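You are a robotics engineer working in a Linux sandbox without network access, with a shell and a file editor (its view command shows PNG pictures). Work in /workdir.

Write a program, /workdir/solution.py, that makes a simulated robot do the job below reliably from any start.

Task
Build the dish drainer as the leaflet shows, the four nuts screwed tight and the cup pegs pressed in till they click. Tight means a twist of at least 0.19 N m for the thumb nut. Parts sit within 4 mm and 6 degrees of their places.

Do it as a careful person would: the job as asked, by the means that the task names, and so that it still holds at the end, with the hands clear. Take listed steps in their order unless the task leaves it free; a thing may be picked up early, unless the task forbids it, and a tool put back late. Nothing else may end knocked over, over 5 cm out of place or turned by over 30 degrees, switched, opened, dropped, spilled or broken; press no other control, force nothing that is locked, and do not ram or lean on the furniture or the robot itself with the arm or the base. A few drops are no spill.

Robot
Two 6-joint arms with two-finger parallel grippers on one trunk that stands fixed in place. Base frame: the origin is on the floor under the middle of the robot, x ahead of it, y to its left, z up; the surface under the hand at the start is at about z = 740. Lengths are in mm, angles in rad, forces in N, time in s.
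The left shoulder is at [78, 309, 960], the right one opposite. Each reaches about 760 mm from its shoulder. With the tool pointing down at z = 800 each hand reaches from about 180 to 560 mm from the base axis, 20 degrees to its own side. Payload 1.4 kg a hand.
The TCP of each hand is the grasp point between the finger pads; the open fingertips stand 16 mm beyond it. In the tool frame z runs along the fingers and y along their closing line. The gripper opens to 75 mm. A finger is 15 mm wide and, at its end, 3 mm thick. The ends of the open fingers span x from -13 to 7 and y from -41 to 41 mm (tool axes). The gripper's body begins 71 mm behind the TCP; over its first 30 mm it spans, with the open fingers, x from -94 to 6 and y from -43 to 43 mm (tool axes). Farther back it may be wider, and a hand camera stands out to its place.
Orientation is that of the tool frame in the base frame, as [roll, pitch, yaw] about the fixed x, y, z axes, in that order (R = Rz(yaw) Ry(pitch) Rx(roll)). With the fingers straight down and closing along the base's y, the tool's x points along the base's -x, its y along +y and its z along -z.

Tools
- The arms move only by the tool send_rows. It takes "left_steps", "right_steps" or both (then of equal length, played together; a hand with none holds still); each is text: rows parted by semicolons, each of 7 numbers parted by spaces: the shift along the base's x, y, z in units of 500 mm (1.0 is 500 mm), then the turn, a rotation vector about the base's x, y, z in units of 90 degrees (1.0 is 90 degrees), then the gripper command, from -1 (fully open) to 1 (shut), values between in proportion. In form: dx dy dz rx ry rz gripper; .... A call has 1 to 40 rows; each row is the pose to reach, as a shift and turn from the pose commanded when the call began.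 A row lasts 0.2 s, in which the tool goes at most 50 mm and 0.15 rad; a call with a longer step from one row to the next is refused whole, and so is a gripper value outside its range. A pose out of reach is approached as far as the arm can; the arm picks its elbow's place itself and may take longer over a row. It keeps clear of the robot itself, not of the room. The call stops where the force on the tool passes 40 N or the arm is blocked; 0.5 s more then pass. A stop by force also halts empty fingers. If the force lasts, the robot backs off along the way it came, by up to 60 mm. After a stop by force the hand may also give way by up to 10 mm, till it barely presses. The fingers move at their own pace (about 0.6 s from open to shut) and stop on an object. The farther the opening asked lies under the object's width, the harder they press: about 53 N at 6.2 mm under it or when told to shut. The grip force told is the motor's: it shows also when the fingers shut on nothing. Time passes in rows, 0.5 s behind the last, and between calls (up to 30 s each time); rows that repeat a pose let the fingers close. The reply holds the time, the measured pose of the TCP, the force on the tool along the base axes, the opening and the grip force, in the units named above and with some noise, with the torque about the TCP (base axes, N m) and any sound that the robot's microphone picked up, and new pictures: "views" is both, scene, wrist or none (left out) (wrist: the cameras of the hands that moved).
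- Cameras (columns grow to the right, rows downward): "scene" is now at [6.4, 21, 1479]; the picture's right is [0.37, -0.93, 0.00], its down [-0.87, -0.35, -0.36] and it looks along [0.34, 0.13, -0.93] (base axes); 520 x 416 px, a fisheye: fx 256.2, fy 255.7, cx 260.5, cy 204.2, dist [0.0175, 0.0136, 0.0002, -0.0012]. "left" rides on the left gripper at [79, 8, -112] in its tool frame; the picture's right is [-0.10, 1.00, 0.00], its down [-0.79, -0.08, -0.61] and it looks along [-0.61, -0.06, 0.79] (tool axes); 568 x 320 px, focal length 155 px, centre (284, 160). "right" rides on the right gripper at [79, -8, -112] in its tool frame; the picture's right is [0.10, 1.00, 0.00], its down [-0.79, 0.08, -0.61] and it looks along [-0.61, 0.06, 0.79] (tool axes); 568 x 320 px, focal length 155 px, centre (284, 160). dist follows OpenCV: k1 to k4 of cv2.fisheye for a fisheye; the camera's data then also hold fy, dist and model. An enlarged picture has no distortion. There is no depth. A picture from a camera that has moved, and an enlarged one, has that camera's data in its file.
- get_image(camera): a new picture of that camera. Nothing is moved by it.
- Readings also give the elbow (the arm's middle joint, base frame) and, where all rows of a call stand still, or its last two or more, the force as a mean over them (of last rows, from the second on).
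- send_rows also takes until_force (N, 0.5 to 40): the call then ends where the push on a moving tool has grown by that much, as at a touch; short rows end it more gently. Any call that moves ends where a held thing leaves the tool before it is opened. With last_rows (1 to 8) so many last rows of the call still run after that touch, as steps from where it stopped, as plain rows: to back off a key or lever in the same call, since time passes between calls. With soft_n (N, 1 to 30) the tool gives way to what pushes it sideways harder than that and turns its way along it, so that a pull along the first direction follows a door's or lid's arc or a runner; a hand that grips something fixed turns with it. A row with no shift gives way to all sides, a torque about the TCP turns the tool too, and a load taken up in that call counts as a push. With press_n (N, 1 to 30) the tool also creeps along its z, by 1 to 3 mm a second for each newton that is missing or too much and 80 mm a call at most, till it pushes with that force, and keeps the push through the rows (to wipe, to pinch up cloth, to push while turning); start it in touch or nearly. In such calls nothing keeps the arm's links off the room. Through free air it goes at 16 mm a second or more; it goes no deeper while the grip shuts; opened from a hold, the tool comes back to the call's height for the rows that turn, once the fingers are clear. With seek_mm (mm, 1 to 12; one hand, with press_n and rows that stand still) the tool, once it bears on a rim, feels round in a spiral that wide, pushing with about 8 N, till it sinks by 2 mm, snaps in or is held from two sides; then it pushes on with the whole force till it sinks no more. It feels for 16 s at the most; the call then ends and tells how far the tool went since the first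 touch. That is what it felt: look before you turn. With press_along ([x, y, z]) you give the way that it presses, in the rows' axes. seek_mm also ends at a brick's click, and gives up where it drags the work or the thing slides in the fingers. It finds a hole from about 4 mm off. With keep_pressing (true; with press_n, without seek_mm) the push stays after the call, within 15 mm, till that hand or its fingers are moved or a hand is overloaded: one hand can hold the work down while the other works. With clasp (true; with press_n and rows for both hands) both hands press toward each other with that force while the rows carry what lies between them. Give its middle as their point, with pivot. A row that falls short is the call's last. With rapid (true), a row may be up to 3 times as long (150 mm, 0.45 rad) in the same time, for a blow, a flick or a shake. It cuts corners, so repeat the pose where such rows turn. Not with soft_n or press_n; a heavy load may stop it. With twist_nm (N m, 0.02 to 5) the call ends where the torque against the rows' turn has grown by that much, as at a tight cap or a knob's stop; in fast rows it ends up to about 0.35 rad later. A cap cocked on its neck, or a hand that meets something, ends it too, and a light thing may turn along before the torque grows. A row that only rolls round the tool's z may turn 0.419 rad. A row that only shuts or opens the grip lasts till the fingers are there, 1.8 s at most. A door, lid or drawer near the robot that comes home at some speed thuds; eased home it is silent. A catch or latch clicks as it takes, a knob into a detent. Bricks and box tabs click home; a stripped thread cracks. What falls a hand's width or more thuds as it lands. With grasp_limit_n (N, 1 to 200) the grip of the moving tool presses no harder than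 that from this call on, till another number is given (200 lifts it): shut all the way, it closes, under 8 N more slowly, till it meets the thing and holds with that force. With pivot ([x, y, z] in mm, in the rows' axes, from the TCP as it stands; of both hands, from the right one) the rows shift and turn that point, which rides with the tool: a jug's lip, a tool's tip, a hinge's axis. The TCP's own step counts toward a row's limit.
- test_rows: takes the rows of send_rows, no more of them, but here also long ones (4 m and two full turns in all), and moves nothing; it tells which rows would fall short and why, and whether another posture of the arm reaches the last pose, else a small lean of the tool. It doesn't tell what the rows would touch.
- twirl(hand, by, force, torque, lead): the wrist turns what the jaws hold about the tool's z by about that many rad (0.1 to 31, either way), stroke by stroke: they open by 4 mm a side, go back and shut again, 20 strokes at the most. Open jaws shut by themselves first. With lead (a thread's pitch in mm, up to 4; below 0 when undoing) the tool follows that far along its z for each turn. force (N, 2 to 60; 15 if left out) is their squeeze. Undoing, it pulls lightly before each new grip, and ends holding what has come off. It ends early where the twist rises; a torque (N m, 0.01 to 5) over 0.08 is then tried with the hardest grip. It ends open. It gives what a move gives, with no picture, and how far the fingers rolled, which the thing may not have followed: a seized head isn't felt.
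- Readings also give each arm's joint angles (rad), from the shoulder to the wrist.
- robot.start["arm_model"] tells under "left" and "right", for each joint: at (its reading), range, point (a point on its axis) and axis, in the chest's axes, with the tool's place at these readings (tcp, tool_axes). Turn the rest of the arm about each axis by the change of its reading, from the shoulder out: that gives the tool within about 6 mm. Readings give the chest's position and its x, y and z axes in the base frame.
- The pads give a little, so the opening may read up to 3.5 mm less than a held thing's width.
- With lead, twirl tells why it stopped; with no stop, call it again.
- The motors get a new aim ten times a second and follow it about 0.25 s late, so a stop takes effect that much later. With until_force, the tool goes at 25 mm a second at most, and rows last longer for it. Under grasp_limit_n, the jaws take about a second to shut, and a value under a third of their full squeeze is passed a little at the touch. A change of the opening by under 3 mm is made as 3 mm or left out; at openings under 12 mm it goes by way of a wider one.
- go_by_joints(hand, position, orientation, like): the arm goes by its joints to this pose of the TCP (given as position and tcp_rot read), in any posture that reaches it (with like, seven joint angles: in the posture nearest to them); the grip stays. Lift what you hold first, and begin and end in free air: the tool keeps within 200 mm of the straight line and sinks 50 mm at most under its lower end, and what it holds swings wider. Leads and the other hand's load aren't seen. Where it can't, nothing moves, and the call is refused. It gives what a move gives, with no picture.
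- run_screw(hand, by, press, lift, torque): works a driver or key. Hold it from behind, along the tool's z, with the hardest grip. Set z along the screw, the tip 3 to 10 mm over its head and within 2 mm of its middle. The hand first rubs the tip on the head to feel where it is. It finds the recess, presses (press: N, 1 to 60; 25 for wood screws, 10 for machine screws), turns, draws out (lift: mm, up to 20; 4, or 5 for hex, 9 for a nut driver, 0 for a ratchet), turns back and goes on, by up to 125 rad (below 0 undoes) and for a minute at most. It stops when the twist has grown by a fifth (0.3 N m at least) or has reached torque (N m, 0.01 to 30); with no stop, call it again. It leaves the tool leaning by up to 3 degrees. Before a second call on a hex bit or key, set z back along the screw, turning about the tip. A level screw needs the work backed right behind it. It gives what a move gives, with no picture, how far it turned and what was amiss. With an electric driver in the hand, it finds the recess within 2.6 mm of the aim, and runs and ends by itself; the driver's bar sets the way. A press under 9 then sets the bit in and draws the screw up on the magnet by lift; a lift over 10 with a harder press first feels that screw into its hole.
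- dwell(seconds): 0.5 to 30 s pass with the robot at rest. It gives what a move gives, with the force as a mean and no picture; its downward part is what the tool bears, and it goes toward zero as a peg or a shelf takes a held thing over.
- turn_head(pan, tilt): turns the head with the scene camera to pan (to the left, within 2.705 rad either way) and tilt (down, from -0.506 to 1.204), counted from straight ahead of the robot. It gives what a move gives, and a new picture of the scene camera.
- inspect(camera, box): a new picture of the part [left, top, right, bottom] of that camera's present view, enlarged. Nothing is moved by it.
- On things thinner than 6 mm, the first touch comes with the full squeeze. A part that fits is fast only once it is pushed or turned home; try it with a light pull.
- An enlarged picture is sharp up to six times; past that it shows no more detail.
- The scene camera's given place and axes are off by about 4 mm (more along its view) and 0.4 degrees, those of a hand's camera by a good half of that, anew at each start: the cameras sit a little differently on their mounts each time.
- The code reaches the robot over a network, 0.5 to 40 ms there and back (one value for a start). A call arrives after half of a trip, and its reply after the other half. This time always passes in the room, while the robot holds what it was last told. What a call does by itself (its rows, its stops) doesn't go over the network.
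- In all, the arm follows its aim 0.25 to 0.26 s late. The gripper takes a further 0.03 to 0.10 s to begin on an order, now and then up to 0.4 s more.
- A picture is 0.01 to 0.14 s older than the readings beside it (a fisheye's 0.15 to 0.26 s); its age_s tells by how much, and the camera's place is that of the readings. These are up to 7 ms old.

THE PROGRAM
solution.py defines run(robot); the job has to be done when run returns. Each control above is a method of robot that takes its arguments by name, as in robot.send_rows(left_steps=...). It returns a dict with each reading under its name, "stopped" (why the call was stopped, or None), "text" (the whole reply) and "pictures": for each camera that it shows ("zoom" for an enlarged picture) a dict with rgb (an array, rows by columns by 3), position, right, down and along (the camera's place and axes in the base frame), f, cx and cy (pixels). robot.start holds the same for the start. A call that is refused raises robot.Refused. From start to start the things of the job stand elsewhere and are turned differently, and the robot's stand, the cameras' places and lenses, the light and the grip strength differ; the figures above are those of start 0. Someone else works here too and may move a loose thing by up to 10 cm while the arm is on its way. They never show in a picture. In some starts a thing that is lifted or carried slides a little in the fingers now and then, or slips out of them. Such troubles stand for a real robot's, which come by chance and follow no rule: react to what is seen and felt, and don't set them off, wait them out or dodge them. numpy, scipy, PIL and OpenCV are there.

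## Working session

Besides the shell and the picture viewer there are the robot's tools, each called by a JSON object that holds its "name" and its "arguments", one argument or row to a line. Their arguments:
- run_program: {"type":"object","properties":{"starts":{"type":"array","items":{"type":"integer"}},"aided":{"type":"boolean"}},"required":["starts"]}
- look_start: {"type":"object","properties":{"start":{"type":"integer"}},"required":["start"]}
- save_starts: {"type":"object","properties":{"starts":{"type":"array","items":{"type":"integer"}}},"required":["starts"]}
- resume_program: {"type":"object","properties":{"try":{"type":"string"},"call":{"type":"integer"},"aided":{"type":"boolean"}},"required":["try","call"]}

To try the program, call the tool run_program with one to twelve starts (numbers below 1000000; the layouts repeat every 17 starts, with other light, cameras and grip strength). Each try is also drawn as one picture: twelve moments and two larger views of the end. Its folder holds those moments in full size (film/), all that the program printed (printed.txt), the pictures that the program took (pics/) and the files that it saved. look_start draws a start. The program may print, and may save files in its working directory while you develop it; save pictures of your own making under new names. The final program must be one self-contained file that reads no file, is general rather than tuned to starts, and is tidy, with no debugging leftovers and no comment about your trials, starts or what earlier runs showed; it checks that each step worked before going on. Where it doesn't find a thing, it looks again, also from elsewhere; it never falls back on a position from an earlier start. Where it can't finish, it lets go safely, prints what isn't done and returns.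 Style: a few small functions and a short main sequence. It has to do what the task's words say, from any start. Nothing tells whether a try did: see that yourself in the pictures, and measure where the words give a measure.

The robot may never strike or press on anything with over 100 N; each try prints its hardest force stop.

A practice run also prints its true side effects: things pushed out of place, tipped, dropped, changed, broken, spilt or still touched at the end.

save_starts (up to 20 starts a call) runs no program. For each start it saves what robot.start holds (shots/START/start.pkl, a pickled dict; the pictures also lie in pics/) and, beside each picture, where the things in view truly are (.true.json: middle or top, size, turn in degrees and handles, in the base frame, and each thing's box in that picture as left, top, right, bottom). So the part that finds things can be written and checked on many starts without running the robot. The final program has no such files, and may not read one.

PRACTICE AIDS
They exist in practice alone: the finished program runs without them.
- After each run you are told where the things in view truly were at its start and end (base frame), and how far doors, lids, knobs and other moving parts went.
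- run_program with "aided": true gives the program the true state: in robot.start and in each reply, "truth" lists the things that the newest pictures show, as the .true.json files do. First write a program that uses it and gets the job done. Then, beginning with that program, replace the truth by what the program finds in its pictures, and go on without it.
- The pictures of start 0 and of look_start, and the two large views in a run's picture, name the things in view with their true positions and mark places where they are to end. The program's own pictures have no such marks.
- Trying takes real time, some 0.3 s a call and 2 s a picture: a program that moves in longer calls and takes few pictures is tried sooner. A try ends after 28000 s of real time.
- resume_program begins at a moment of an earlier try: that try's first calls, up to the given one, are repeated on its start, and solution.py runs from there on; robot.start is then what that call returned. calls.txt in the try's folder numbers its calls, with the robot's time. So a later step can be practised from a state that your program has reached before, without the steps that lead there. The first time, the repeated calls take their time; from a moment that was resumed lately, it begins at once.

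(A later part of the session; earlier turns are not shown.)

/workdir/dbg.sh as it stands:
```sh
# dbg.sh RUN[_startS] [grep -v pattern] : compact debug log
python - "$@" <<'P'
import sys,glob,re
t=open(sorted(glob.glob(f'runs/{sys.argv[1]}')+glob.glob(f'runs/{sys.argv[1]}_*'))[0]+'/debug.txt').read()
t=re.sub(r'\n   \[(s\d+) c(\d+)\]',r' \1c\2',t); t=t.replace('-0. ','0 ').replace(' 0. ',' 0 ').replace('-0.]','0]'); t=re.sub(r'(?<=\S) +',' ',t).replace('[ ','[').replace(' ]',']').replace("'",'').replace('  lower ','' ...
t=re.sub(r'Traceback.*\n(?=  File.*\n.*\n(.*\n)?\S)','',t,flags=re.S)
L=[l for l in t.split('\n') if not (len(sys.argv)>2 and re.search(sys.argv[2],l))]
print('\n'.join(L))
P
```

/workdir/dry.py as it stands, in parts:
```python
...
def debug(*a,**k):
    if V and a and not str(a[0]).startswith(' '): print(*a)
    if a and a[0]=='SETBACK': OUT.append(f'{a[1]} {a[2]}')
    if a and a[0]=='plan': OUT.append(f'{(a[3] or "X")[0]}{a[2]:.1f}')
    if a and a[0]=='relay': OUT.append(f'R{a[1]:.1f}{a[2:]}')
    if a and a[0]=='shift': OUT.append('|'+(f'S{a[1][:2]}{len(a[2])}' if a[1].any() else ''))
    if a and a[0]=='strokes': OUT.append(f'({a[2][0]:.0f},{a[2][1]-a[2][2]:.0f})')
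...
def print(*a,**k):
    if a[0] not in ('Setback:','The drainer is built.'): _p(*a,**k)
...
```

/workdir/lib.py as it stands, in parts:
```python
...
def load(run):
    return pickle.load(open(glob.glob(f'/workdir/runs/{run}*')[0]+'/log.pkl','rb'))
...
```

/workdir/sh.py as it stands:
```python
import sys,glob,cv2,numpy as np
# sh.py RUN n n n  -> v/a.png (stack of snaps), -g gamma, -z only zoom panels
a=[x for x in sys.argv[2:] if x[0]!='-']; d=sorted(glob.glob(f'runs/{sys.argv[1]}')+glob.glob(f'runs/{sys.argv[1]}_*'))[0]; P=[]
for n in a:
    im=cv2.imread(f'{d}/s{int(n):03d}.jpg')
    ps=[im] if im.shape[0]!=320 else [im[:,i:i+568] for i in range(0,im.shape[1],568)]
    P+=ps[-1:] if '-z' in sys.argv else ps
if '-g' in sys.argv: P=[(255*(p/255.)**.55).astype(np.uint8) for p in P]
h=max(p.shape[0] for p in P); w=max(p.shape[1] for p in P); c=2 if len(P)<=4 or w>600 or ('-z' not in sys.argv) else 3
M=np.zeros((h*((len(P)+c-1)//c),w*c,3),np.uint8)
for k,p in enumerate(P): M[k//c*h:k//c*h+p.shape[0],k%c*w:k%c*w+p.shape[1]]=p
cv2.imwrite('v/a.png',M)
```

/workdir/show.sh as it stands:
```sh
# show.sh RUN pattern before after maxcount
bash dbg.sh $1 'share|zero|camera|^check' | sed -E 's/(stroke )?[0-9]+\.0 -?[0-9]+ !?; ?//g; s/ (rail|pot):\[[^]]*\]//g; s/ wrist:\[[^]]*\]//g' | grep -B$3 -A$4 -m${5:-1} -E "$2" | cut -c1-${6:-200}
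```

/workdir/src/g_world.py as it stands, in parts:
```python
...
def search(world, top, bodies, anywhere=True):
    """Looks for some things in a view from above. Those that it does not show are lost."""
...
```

```bash
cd /workdir && for s in 40 42 45 47 50; do echo == $s; bash dbg.sh 043_start$s | grep -A3 "seated" | grep -B3 "TRUE.*hoop stand" | grep -E "seated|TRUE" | sed -E 's/  TRUE (tall|low) hoop stand \[[^]]*\]//' | paste - - | cut -c1-150;  bash dbg.sh 043_start$s | grep -E "^shift|VERDICT" | cut -c1-130| tr '\n' ' '; echo; done; python - <<'E'
import json,glob
for L in range(17):
    f=glob.glob(f'shots/{L}/pics/*scene*.true.json')
    if not f: continue
    T=json.load(open(f[0])); T=T if isinstance(T,list) else T.get('things',T)
    print(L,[(t['name'][:4],*map(int,t['centre'][:2])) for t in T if 'hoop' in t['name']][::2], [ (t['yaw']) for t in T if 'hoop' in t['name']][:1])
E
```

```text
== 40
  seated 0 0 [0 -0.7 0.9 0.2 2.5 5.2]	 tilt 1 rel [0.1 0.2 -0.3]
  seated 0 0 [0.4 0.1 0.2 0.7 0.8 4.4]	 tilt 2 rel [-0.2 -0.6 -0.3]
  seated 0 0 [0.1 -0.3 -0.1 -2.8 -0.2 4.2]	 tilt 2 rel [0.4 -0.1 -0.2]
  seated 0 0 [0.2 -0.1 0.9 2.4 0.7 0.6]	 tilt 3 rel [0.2 0 -0.7]
  seated 0 0 [0.3 0 0.5 -1.8 -5.2 4.8]	 tilt 3 rel [-0.4 -0.1 -0.8]
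shift [-150. -10. 0.] [nut, nut, nut] shift [0. 0 0.] [] shift [0. 0 0.] [] shift [0. 0 0.] [] shift [-100. -30. 0.] [] VERDICT 11 of 17: rail 0.5/0, rail 0.8/0, tall 3.4/4, tall 3.3/4, tall 3.8/4, low 1.9/4, low 2.1/4, nut 1.0/0, nut 1.1/0, nut 1.0/ 
== 42
  seated 0 -2.5 [0.8 0.1 1.3 10. -2.7 -2.8]	 tilt 2 rel [0.7 1.4 -0.2]
  seated 0 0 [0.1 -0.3 2.5 -0.8 1.9 0.5]	 tilt 0 rel [0.5 0.7 -0.2]
  seated 0 0 [-0.3 -1. 0.6 2.2 4.3 3.4]	 tilt 2 rel [0.9 1. -0.1]
  seated 0 0 [0.5 -0.3 0.8 0 2.4 4.9]	 tilt 0 rel [0.9 0.2 0.3]
  seated 0 0 [0.6 -0.3 0.1 3.9 -5.6 -0.5]	 tilt 0 rel [0.4 -0.4 0.3]
  seated 0 0 [-0.3 0.3 -0.1 0.7 3.7 5.1]	 tilt 2 rel [1.2 -0.8 -0.7]
shift [-130. -20. 0.] [pot, nut] shift [0. 0 0.] [] shift [0. 0 0.] [] shift [0. 0 0.] [] shift [0. 0 0.] [] shift [0. 0 0.] [] shift [0. 0 0.] [] shift [0. 0 0.] [] VERDICT 13 of 17: rail 1.2/0, rail 0.7/0, tall 4.2/4 BAD(408.0, 97.0, 810.0), tall 0.8/0, tall 4.1/4 BAD(418.0, 164.0, 810.0), low 
== 45
  seated 0 0 [0 -0.6 1.9 0.6 3.3 -1.7]	 tilt 1 rel [-0.1 -0.2 -0.2]
  seated 0 0 [0.5 0.5 2.4 3.3 -1.8 -0.5]	 tilt 0 rel [0.2 0 -0.2]
  seated 0 0 [0.7 0.3 4.1 4.3 0.8 0.2]	 tilt 1 rel [-0.5 0 -0.2]
  seated 0 0 [-0.5 -0.2 1.6 0.5 7.2 7.5]	 tilt 0 rel [-0.1 0.1 0.3]
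  seated 0 0 [0.8 -1.3 0.8 -3.6 -1.8 1.7]	 tilt 0 rel [-0.2 0.3 0.3]
  seated 0 0 [0.2 -0.5 -0.1 -2.3 -1.4 -0.6]	 tilt 3 rel [0.6 0.3 -0.7]
shift [-120. 10. 0.] [nut, nut] shift [0. 0 0.] [] shift [0. 0 0.] [] shift [0. 0 0.] [] shift [0. 0 0.] [] shift [0. 0 0.] [] shift [0. 0 0.] [] shift [0. 0 0.] [] VERDICT 15 of 17: rail 0.2/0, rail 0.2/0, tall 2.0/1, tall 0.4/0, tall 1.3/1, low 0.3/0, low 2.2/4, low 0.4/0, pot 0.6/0, divi 0.6 
== 47
  seated 0 0 [0.6 0.6 1.6 2.7 -1.1 2.6]	 tilt 0 rel [1. 0.6 -0.2]
  seated 0 0 [1.2 -1.1 1.6 -1.7 -1.9 10.9]	 tilt 0 rel [-0.1 0.5 -0.2]
  seated 0 0 [1.1 0.1 0.7 6. -7.3 -0.4]	 tilt 2 rel [-0.4 -0.6 -0.2]
  seated 0 0 [0.7 1.7 1.1 5.8 -4.5 8.8]	 tilt 2 rel [-0.1 -0.6 -0.5]
  seated 0 0 [0.4 0.5 0.9 -0.3 4.6 2.9]	 tilt 2 rel [-0.1 -0.4 -0.7]
  seated 0 0 [0.1 0.7 0 7.4 8.5 5.]	 tilt 3 rel [-0.4 -0.7 -0.7]
shift [-110. 10. 0.] [] shift [0. 0 0.] [] shift [0. 0 0.] [] shift [0. 0 0.] [] shift [0. 0 0.] [] shift [0. 0 0.] [] shift [0. 0 0.] [] shift [0. 0 0.] [] shift [0. 0 0.] [] VERDICT 14 of 17: rail 1.3/0, rail 1.6/0, tall 2.5/4, tall 2.6/4, tall 4.4/4 BAD(386.0, 155.0, 810.0), low 3.1/4, low 2.1/4, low 2 
== 50
  seated 0 0 [0.2 -0.3 -0.1 2.1 1.2 5.9]	 tilt 1 rel [-0.1 0.4 -0.2]
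  seated 0 0 [0.7 0.9 0.6 3.2 0.4 4.2]	 tilt 0 rel [0.9 0.2 -0.2]
  seated 0 0 [0.4 3.6 0.5 7. -7.8 3.]	 tilt 2 rel [-0.2 0.1 -0.2]
  seated 0 0 [-0.1 0.6 -0.1 1.5 0 1.9]	 tilt 3 rel [0.3 0.1 -0.7]
  seated 0 0 [0.3 -0.1 1. 5.6 -1.5 2.7]	 tilt 2 rel [0.5 0.3 -0.7]
  seated 0 0 [0.2 0.2 0.5 2.4 -0.6 -2.9]	 tilt 3 rel [0.6 0.7 -0.7]
shift [-120. 20. 0.] [divider, nut] shift [0. 0 0.] [] shift [0. 0 0.] [] shift [0. 0 0.] [] shift [0. 0 0.] [] shift [0. 0 0.] [] shift [0. 0 0.] [] shift [0. 0 0.] [] shift [0. 0 0.] [] VERDICT 15 of 17: rail 0.3/0, rail 0.3/0, tall 3.5/4, tall 0.4/0, tall 2.9/3, low 2.7/4, low 1.5/3, low 1.9/4, pot 0.8/0, divi 2.0 
0 [('tall', 508, -307), ('tall', 424, -307), ('low ', 340, -308)] [0.0]
1 [('tall', 542, -337), ('tall', 458, -333), ('low ', 374, -328)] [-3.0]
2 [('tall', 590, -221), ('tall', 506, -219), ('low ', 422, -216)] [-2.0]
3 [('tall', 661, -277), ('tall', 578, -268), ('low ', 494, -260)] [-6.0]
4 [('tall', 532, -188), ('tall', 448, -185), ('low ', 364, -182)] [-2.0]
5 [('tall', 585, -195), ('tall', 501, -195), ('low ', 417, -195)] [0.0]
6 [('tall', 488, -247), ('tall', 404, -255), ('low ', 321, -262)] [5.0]
7 [('tall', 510, -281), ('tall', 426, -279), ('low ', 343, -276)] [-2.0]
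8 [('tall', 580, -145), ('tall', 496, -141), ('low ', 412, -137)] [-3.0]
9 [('tall', 458, -193), ('tall', 374, -191), ('low ', 290, -188)] [-2.0]
10 [('tall', 533, -268), ('tall', 449, -268), ('low ', 365, -269)] [0.0]
11 [('tall', 633, -316), ('tall', 549, -316), ('low ', 465, -316)] [0.0]
12 [('tall', 512, -276), ('tall', 428, -274), ('low ', 344, -272)] [-1.0]
13 [('tall', 537, -197), ('tall', 453, -193), ('low ', 369, -190)] [-3.0]
14 [('tall', 581, -304), ('tall', 497, -300), ('low ', 413, -297)] [-3.0]
15 [('tall', 585, -195), ('tall', 501, -195), ('low ', 417, -195)] [0.0]
16 [('tall', 475, -320), ('tall', 391, -317), ('low ', 307, -315)] [-2.0]
```

```bash
cd /workdir && bash show.sh 043_start41 SETBACK 5 1; echo; bash show.sh 043_start45 SETBACK 5 2; echo;  bash show.sh 043_start42 SETBACK 3 2; echo; bash show.sh 043_start47 SETBACK 3 2; echo; bash dbg.sh 043_start39 | grep -B60 "SETBACK the nut" | grep -E "seated|TRUE|there|lifted|plan|SETBACK" | cut -c1-110 | tail -22; bash dbg.sh 043_start40 | grep -B14 "pulled base \[-12" | cut -c1-150 | grep -v TRUE
```

```text
  look {rail: 1.0, base: 0.92} pinch:[0.2 -0.1 -0.6 -1.5 -5.2 -2.7] base:[0.6 -0.8 0 0 0 1.4] s14c225
  TRUE rail held [-6.7 -0.7 0.8] tilt 0 rel [-0.8 -0.8 0.8]
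  miss [-2.4 0.3 7. 4.9 -4.4 -1.2]
  look {rail: 0.0, base: 0.94} pinch:[0.2 -0.1 -0.6 -1.4 -5.3 -2.5] base:[-0.4 0.3 0 0 0 2.1] s15c229
  TRUE rail held [-4.8 108.2 0.8] tilt 1 rel [-109. 0.5 0.8]
SETBACK the rail or its place is not to be seen [<lambda>, build, add_part, carry, give, insert, line_up, sight] 229
SETBACK the left hand finds no free way to [438. -156. 807.] [<lambda>, build, give, travel, move, plan_route] 245

CHECKPOINT low_hoop3 1048
plan low hoop 7.004943537346833 left [422.4 -317.8 745.] [17. 38. 8.8]
relay 5.2110095643891725 hoop holder [-23.5 23.5 0]
  look {low hoop: 0.01, hoop holder: 0.07} hoop holder:[-0.2 3.6 0 0 0 -64.4] low hoop:[0 0 0 0 -0.1 0] s105c1052
  TRUE low hoop stand [42.3 -55.1 0.5] tilt 0 
SETBACK the hoop holder is not where it was [<lambda>, build, add_part, drag, approach, look_at] 1052
find hoop holder 0.51 [488.4 -244.8 740.] s106c1067
CHECKPOINT low_hoop 1067

plan pot 0.0 left [360.3 426.4 740.] [100. -66. 8.8]
  look {pot: 0.03} s164c1518
  TRUE pot stand [45.8 -66.1 0] tilt 0 
SETBACK the pot is not where it was [<lambda>, build, add_part, carry, take, approach, look_at] 1518
find pot 0.58 [326.2 492.5 740.] s165c1532
CHECKPOINT pot 1532

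plan rail 0.0 left [337. 319.5 740.] [0 -2. 8.8]
  look {rail: 0.0} s11c193
  TRUE rail stand [7. 80.5 0] tilt 0 
SETBACK the rail is not where it was [<lambda>, build, add_part, carry, take, approach, look_at] 193
find rail 0.6 [329.1 244.2 740.] s12c207
CHECKPOINT rail 207

  seated 0 0 [-2.3 -1.4 6.7 -4.4 15.1 -0.9]
  TRUE nut held [-0.8 -6.9 0.3] tilt 1 rel [5.5 0.1 0.3]
  TRUE nut held [-0.8 -5.8 0] tilt 2 rel [4.5 -0.2 0]
  TRUE nut held [-0.3 -6.3 0] tilt 2 rel [4.8 0.5 0]
  TRUE nut held [-0.6 -6.3 -0.3] tilt 1 rel [4.9 0.2 -0.3]
  seated 0 2.5 [-0.3 -1.9 5.7 -8.1 14.8 0]
  TRUE nut held [-0.4 -6.5 0] tilt 1 rel [5. 0.5 0]
  TRUE nut held [-1.1 -6.5 -0.5] tilt 2 rel [5.1 -0.1 -0.5]
  TRUE nut held [-0.9 -6.4 -0.1] tilt 2 rel [5.1 0 -0.1]
  TRUE nut held [-0.4 -7.1 -0.7] tilt 0 rel [7. 0.5 -0.7]
  seated 0 -2.5 [-5. -4. -0.7 -9. 15.1 17.1]
  TRUE nut held [-1.6 -8.3 5.8] tilt 0 rel [8.1 -0.6 5.8]
  TRUE nut held [-1.3 -7.8 5.2] tilt 1 rel [7.4 -0.8 5.2]
  TRUE nut held [-1.9 -7.6 4.8] tilt 1 rel [7.1 -1.2 4.8]
  TRUE nut held [-1.7 -8.2 4.8] tilt 1 rel [7.4 -0.7 4.8]
  seated 0 5 [2.4 -1.3 10.8 -3.9 18.4 -2.3]
  TRUE nut held [-0.2 -6.4 0.1] tilt 1 rel [5.4 0.8 0.1]
  TRUE nut held [0.2 -6.6 0.6] tilt 1 rel [6.3 1. 0.6]
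  TRUE nut held [-0.5 -6.6 0.4] tilt 1 rel [6.1 0.6 0.4]
  TRUE nut held [-0.7 -7.2 -0.1] tilt 0 rel [6.8 0.7 -0.1]
  seated 0 -5 [-7.4 0.1 5.9 -0.9 12.4 0.5]
SETBACK the nut does not go into its place [<lambda>, build, add_part, carry, give, insert] 744
  look {base: 0.41, rail: 0.82} wrist:[0.2 0 0.4 0.1 -0.5 0] base:[0 0 0 0 0 1.3] rail:[0 0.1 -0.1 0 0.1 0.1] rail:[0 0 0 0 -0.1 0] s137c1303
  there rim [-4.7 -2.5 1.2] [0.1 0.5 -0.4 -0.5 -3.1 -3.2]
  pulled base [-13.3 0.9 -0.1] 3.9 [24.3 -23.8 0]
  look {base: 0.31, rail: 0.85} wrist:[0.4 -0.6 -0.1 1.8 0 2.] base:[2.6 4.1 0 0 0 13.9] rail:[0 0 0 0 0.1 0.1] rail:[0 0 -0.1 0 0 0] s138c1319
CHECKPOINT low_hoop1 1319
plan low hoop inf None [356.1 -261.7 745.] [17. 38. 8.8]
relay 5.26383250960967 base [23.5 23.5 0]
  look {base: 1.0, rail: 0.0} wrist:[-0.2 0.2 -0.6 -1.4 8.8 1.6] base:[-1.7 0.1 0 0 0 -1.1] rail:[-0.2 0 0 0 -0.1 0.1] rail:[0. 0 0. 0 0. 0.] s139c132
  look {base: 1.0, rail: 0.0} wrist:[0.1 -0.1 0.4 -0.6 2.1 0] base:[0.4 0 0 0 0 1.2] rail:[-0.2 0 0 0 0 0] rail:[0. 0 0. 0 0. 0.] s140c1334
  there rim [5. -2.2 3.6] [-0.6 0.5 0.1 3.9 -2.3 -6.6]
  pulled base [-12. -4.2 5.8] 4.2 [21.2 23.2 -0.2]
```

```bash
cd /workdir && python sh.py 043_start41 14 15 && cp v/a.png v/b.png; bash dbg.sh 043_start39 | grep -B100 "SETBACK the nut" | grep -E "look" | tail -3 | grep -o "s[0-9]*c[0-9]*"; bash dbg.sh 043_start39 | grep -B400 "SETBACK the nut" | grep -A14 "^plan nut" | tail -15 | sed -E 's/ (rail|wrist):\[[^]]*\]//g'| cut -c1-170;  bash dbg.sh 043_start40 | grep -A200 "CHECKPOINT low_hoop3" | grep -E "^plan|^relay|pulled|CHECK" | cut -c1-120
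```

```text
s83c729
s84c733
s85c743
plan nut 0.2566058862997219 left [359.2 409. 740.] [125. -2. 35.]
  look {nut: 0.71} nut:[-0.6 1. 0 0 0 0] s51c564
  TRUE nut stand [-0.9 2.7 0] tilt 0 
  look {nut: 0.65} nut:[-0.2 -0.1 0 0 0 0] s52c567
  TRUE nut stand [-0.9 2.5 0] tilt 0 
  there nut [-2.4 -1.5 2.3] [-0.1 0.3 0.9 0.3 -2.3 -2.3]
  lifted nut 24.3 [0.5 0.4 -2.]
  look {nut: 0.7, base: 0.58, rail: 0.53} pinch:[-0.6 0.1 -0.3 -0.2 -1.7 0] base:[-0.8 -0.5 0 0 0 -1.3] s53c580
  TRUE nut held [-1. -6.6 3.1] tilt 1 rel [2.7 -1.9 3.1]
  miss [-0.6 -7.8 5.1 -1.8 -3.3 4.]
  look {nut: 0.69, base: 0.68, rail: 0.5} pinch:[-0.6 0 -0.3 -0.2 -1. 0.1] base:[-0.1 0 0 0 0 2.] s54c584
  TRUE nut held [-1.1 -6.1 4.6] tilt 2 rel [2.3 -2.2 4.6]
  miss [-1.4 1.7 0.6 9.9 5.1 -2.2]
  look {nut: 0.65, base: 0.65, rail: 0.45} pinch:[-0.5 0 -0.3 -0.1 -0.6 0] base:[0.2 -0.1 0 0 0 -0.1] s55c588
  TRUE nut held [-1.2 -6.3 4.2] tilt 1 rel [2.3 -2.1 4.2]
CHECKPOINT low_hoop3 1140
plan low hoop 0.3515498194105239 right [272.5 -270.5 745.] [85. 38. 8.8]
CHECKPOINT low_hoop2 1186
plan low hoop 0.08461594994075237 right [314. -264.7 745.] [51. 38. 8.8]
CHECKPOINT low_hoop1 1229
plan low hoop inf None [356.1 -261.7 745.] [17. 38. 8.8]
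relay 7.047624584672788 base [33.3 0 0]
  pulled base [-13.9 -4.3 4.4] 4.2 [39.4 -0.7 -0.9]
CHECKPOINT low_hoop1 1260
plan low hoop inf None [356.1 -261.7 745.] [17. 38. 8.8]
relay 5.087914387655793 base [23.5 23.5 0]
  pulled base [-16.6 -2.2 2.2] 3.9 [19. 23.5 0.4]
CHECKPOINT low_hoop1 1290
plan low hoop inf None [356.1 -261.7 745.] [17. 38. 8.8]
relay 6.767844936109049 base [23.5 -23.5 0]
  pulled base [-13.3 0.9 -0.1] 3.9 [24.3 -23.8 0]
CHECKPOINT low_hoop1 1319
plan low hoop inf None [356.1 -261.7 745.] [17. 38. 8.8]
relay 5.26383250960967 base [23.5 23.5 0]
  pulled base [-12. -4.2 5.8] 4.2 [21.2 23.2 -0.2]
CHECKPOINT low_hoop1 1352
plan low hoop 4.92536870984666 left [356.1 -261.7 745.] [17. 38. 8.8]
CHECKPOINT low_hoop 1372
  pulled base [6.8 4.1 0.9] 4.2 [-101.8 -30.9 -0.5]
```

View /workdir/v/b.png

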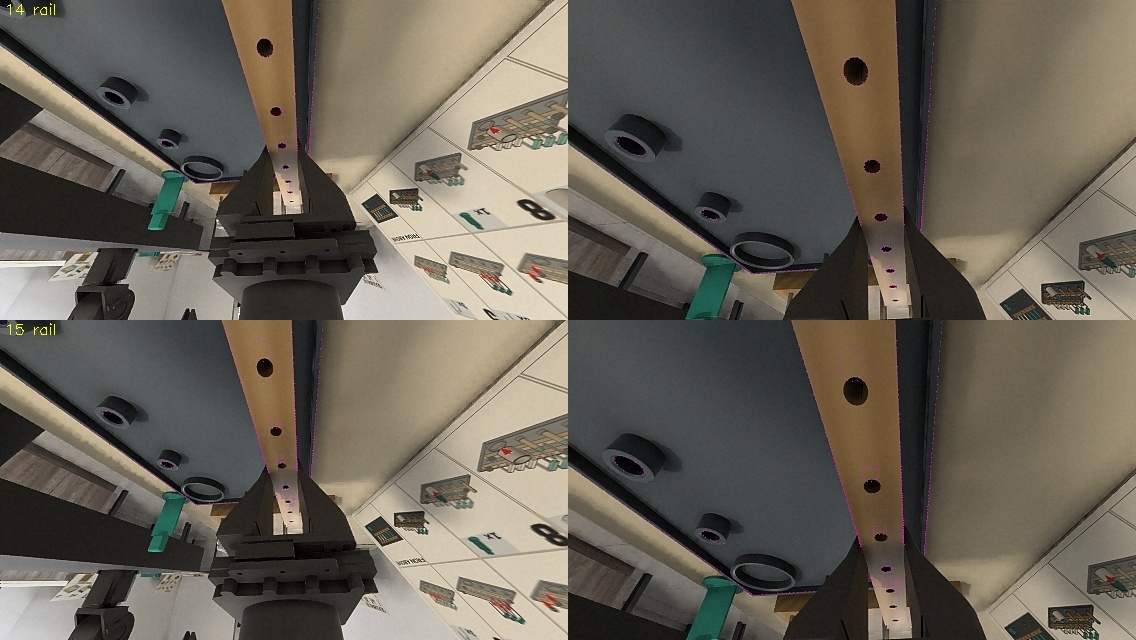

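```bash
cd /workdir && python sh.py 043_start39 55 83 -g
```

```text
(no output)
```

View /workdir/v/a.png

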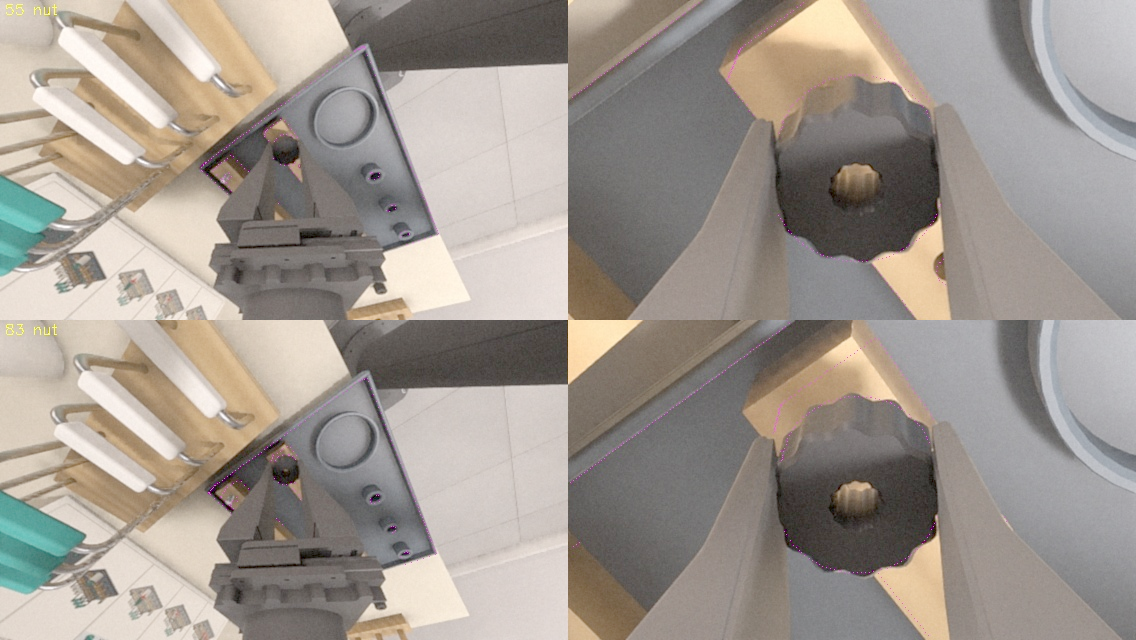

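```bash
cd /workdir && python - <<'E'
import glob,re,numpy as np,collections
S=collections.defaultdict(list)
for f in sorted(glob.glob('runs/04[13]*/debug.txt')):
    first=False;kind=None
    for l in open(f):
        if 'there' in l: there=np.array(re.findall(r'\[([^]]*)\]',l)[-1].split(),float)
        if 'lifted' in l: first=True; kind=l.split('lifted ')[1].rsplit('[',1)[0].rsplit(' ',2)[0]
        m=re.search(r'pinch:\[([^]]*)\]',l)
        if m and first:
            p=np.array(m[1].split(),float); first=False; S[kind].append(np.r_[p[[0,2,4]],there[[0,2]]])
            if abs(p[0]+there[0])>2.5 or abs(p[2]+there[2])>2.5 or abs(p[4])>50: print(f[5:17],kind,p,there[:3])
for k,v in S.items(): v=np.array(v); print(k,len(v),v.mean(0).round(1),v.std(0).round(1))
E
grep -h "HEARD" runs/04[13]*/debug.txt | sort | uniq -c; grep -h "STOPPED" runs/04[13]*/debug.txt | sed -E 's/[0-9]+/#/g' | cut -c1-110| sort | uniq -c
```

```text
041_start0/d nut [ 1.5  0.   0.8 -0.1  6.3  0. ] [ 0.3  0.3 -4.2]
041_start7/d rail [ 2.9  0.2  4.   1.9 -5.2  6.5] [0.2 0.1 0.4]
043_start34/ nut [ 0.   0.  -0.1  0.  -0.1  0. ] [-2.6 -0.4 -4.6]
043_start44/ nut [ 0.5  0.   0.1 -0.1  0.3  0.1] [-3.7 -0.1 -3.8]
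nut 111 [-0.   0.1  1.9 -0.1 -0.2] [0.6 0.4 3.3 0.5 0.9]
rail 45 [ 0.4  0.2  3.8 -0.1  0. ] [0.7 0.8 6.5 0.3 0.4]
tall hoop 27 [-0.1 -0.   0.   0.1  0.1] [0.5 0.2 0.  0.4 0.5]
low hoop 17 [-0.3 -0.1  0.   0.1  0.1] [0.5 0.3 0.  0.3 0.4]
peg 15 [-0.2 -0.  -4.3 -0.   0.2] [0.7 0.5 6.4 0.4 0.6]
pot 7 [-0.2 -0.2  0.8 -0.1 -0. ] [1.2 1.1 4.5 0.3 0.5]
divider 7 [ 0.2 -0.3 -2.6 -0.2  0.1] [0.6 0.3 5.  0.4 0.6]
     15 HEARD ['heard: snap']
      1 HEARD ['heard: thud']
      8 STOPPED stopped in row # (right hand): the force on the tool passed its limit at # N (the readings are from af
      6 STOPPED stopped in row # (right hand): the held thing left the tool; the commanded pose is now the measured on
```

```bash
cd /workdir && cat t23.py; ls runs/043_start44/pics | head -5; ls runs/043_start44/pics | wc -l; du -sh runs; df -h . | tail -1; nproc; cat dry.py | head -60; cat dryall.sh
```

```text
exec(open('lib.py').read())
import time
for d in sorted(glob.glob('runs/041_*')):
    txt=open(d+'/debug.txt').read(); J={j[0]:j for j in pickle.load(open(d+'/jlog.pkl','rb'))}
    for ck in ('rail2','rail1'):
        m=re.search(r'CHECKPOINT %s \d+\nplan rail \S+ (\w+) \[(.*?)\].*\n  look.*\n.*c(\d+)\]'%ck,txt)
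        if not m: continue
        world,_=pickle.load(open(f'{d}/{ck}.pkl','rb')); hand=world.hands[m[1]=='right']; n=int(m[3])-1
        rail=min(world.kit,key=lambda b:norm(b.place-np.array(m[2].split(),float)))
        q,op=J[n][5],J[n][8]; w0=hand.true_pose(q)@TOOL_TO_WRIST
        for f,s in zip(hand.fingers,(1,-1)): f.local=frame((0,s*op/2,0))
        C=(chain(hand.name,q)[2]@hand.camera.local)[:3,3]; k=min(glob.glob(f'{d}/pics/*_{m[1]}.json'),key=lambda f:norm(json.load(open(f))['position']-C)); p=picture(d,int(k.split('/')[-1].split('_')[0])); p.setdefault('f',155); view=View(p,hand.camera); scene=world.scene(); r0=rail.local; out=[]; out2=[]
        for off in (0,20,-34,40,-68,100):
            hand.wrist.local=w0; rail.local=nudged(r0,np.array([off,0,0,0,0,0.]))
            best_nudge(view,[rail],rail,lattice((16,17),(16,17),0,0,0,(0.06,5)),scene,spacing=3)
            fit([view],[rail],[loose(hand.wrist,1.5*PLAY),sliding(rail,4,.05)],scene,(4,3,2),3)
            x=lengthwise(view,rail,scene); out.append((int(x),round(gap(r0,rail.local)[0]+x)))
        t=time.time()
        print(d[9:],ck,out,*out2,'%.1f'%(time.time()-t))
000_left.json
000_left.png
000_right.json
000_right.png
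000_scene.json
536
4.8G	runs
/dev/vda        252G  6.3G   75G   8% /
2
import sys,time,traceback
exec(open('lib.py').read())
D=pickle.load(open('v/surveys.pkl','rb')); START=load('021')[0][2]; K=np.ones(6); OUT=[]
V='-v' in sys.argv
def debug(*a,**k):
    if V and a and not str(a[0]).startswith(' '): print(*a)
    if a and a[0]=='SETBACK': OUT.append(f'{a[1]} {a[2]}')
    if a and a[0]=='plan': OUT.append(f'{(a[3] or "X")[0]}{a[2]:.1f}')
    if a and a[0]=='relay': OUT.append(f'R{a[1]:.1f}{a[2:]}')
    if a and a[0]=='shift': OUT.append('|'+(f'S{a[1][:2]}{len(a[2])}' if a[1].any() else ''))
    if a and a[0]=='strokes': OUT.append(f'({a[2][0]:.0f},{a[2][1]-a[2][2]:.0f})')
def snap(*a): pass
_p=print
def print(*a,**k):
    if a[0] not in ('Setback:','The drainer is built.'): _p(*a,**k)
def checkpoint(*a): pass
class Fake:
    Refused=KeyError
    start=START
def send(self,aims,**o):
    A=[self.aim]+list(aims)
    for a,b in zip(A,A[1:]): assert norm(gap(a,b)[:3])<50 and norm(gap(a,b)[3:])<.15,gap(a,b)
    self.aim=T=aims[-1]; n=self.name; q=joints_for(n,T); assert np.isfinite(q).all()
    w=(1-self.grip)*37.5
    if w<1: w=GRIPS[self.held.kind].width-1 if self.held else 25
    Fake.rows+=len(aims)
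    return self.note({n+'_position':T[:3,3],n+'_tcp_rot':Rotation.from_matrix(T[:3,:3]).as_euler('xyz'),n+'_opening':w,n+'_contact_force':[0,0,0],n+'_torque':[0,0,1],n+'_joint angles':np.insert(q,2,0),'stopped':'twist' if 'twist_nm' in o else None,'text':'heard: snap'})
Hand.send=send
def look(world,hand,traced,*a): return {b:1 for b in traced}
def survey(world):
    for h in world.hands: park(world,h)
    if world.table.any(): raise SystemError('again')
    for b,T in zip(world.kit,D[L][0]): b.local=T
    world.lost=set(); P,H,rgb,C,f,c=D[L]; map_table(world,View(dict(rgb=rgb,f=f,cx=c[0]+.5,cy=c[1]+.5),Body('camera',C)))
CALLS=[0]
def calibrate_camera(*a): pass
def calibrate_arm(world,hand):
    hand.sightings=[0]*7
    for p in viewpoints(world,hand,world.base.place,7,(160,220)): travel(world,hand,p)
def lower(hand,floor,*a):
    hand.go(raised(hand.pose,floor-hand.held.place[2])); return 0
for L in [int(a) for a in sys.argv[1:] if a!='-v'] or range(17):
    OUT.clear(); Fake.rows=0; t=time.time()
    try: run(Fake())
    except Exception as e: OUT.append('FAIL '+str(e)+' @'+'>'.join(f.name for f in traceback.extract_tb(e.__traceback__)[2:]))
    print(L,f'{time.time()-t:.0f}s {Fake.rows*.2:.0f}s',*OUT,flush=True)
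export OMP_NUM_THREADS=1; (python dry.py 0 1 2 3 4 5 6 7 8 > /tmp/o1 & python dry.py 9 10 11 12 13 14 15 16 >/tmp/o2; wait; cat /tmp/o1 /tmp/o2)
```

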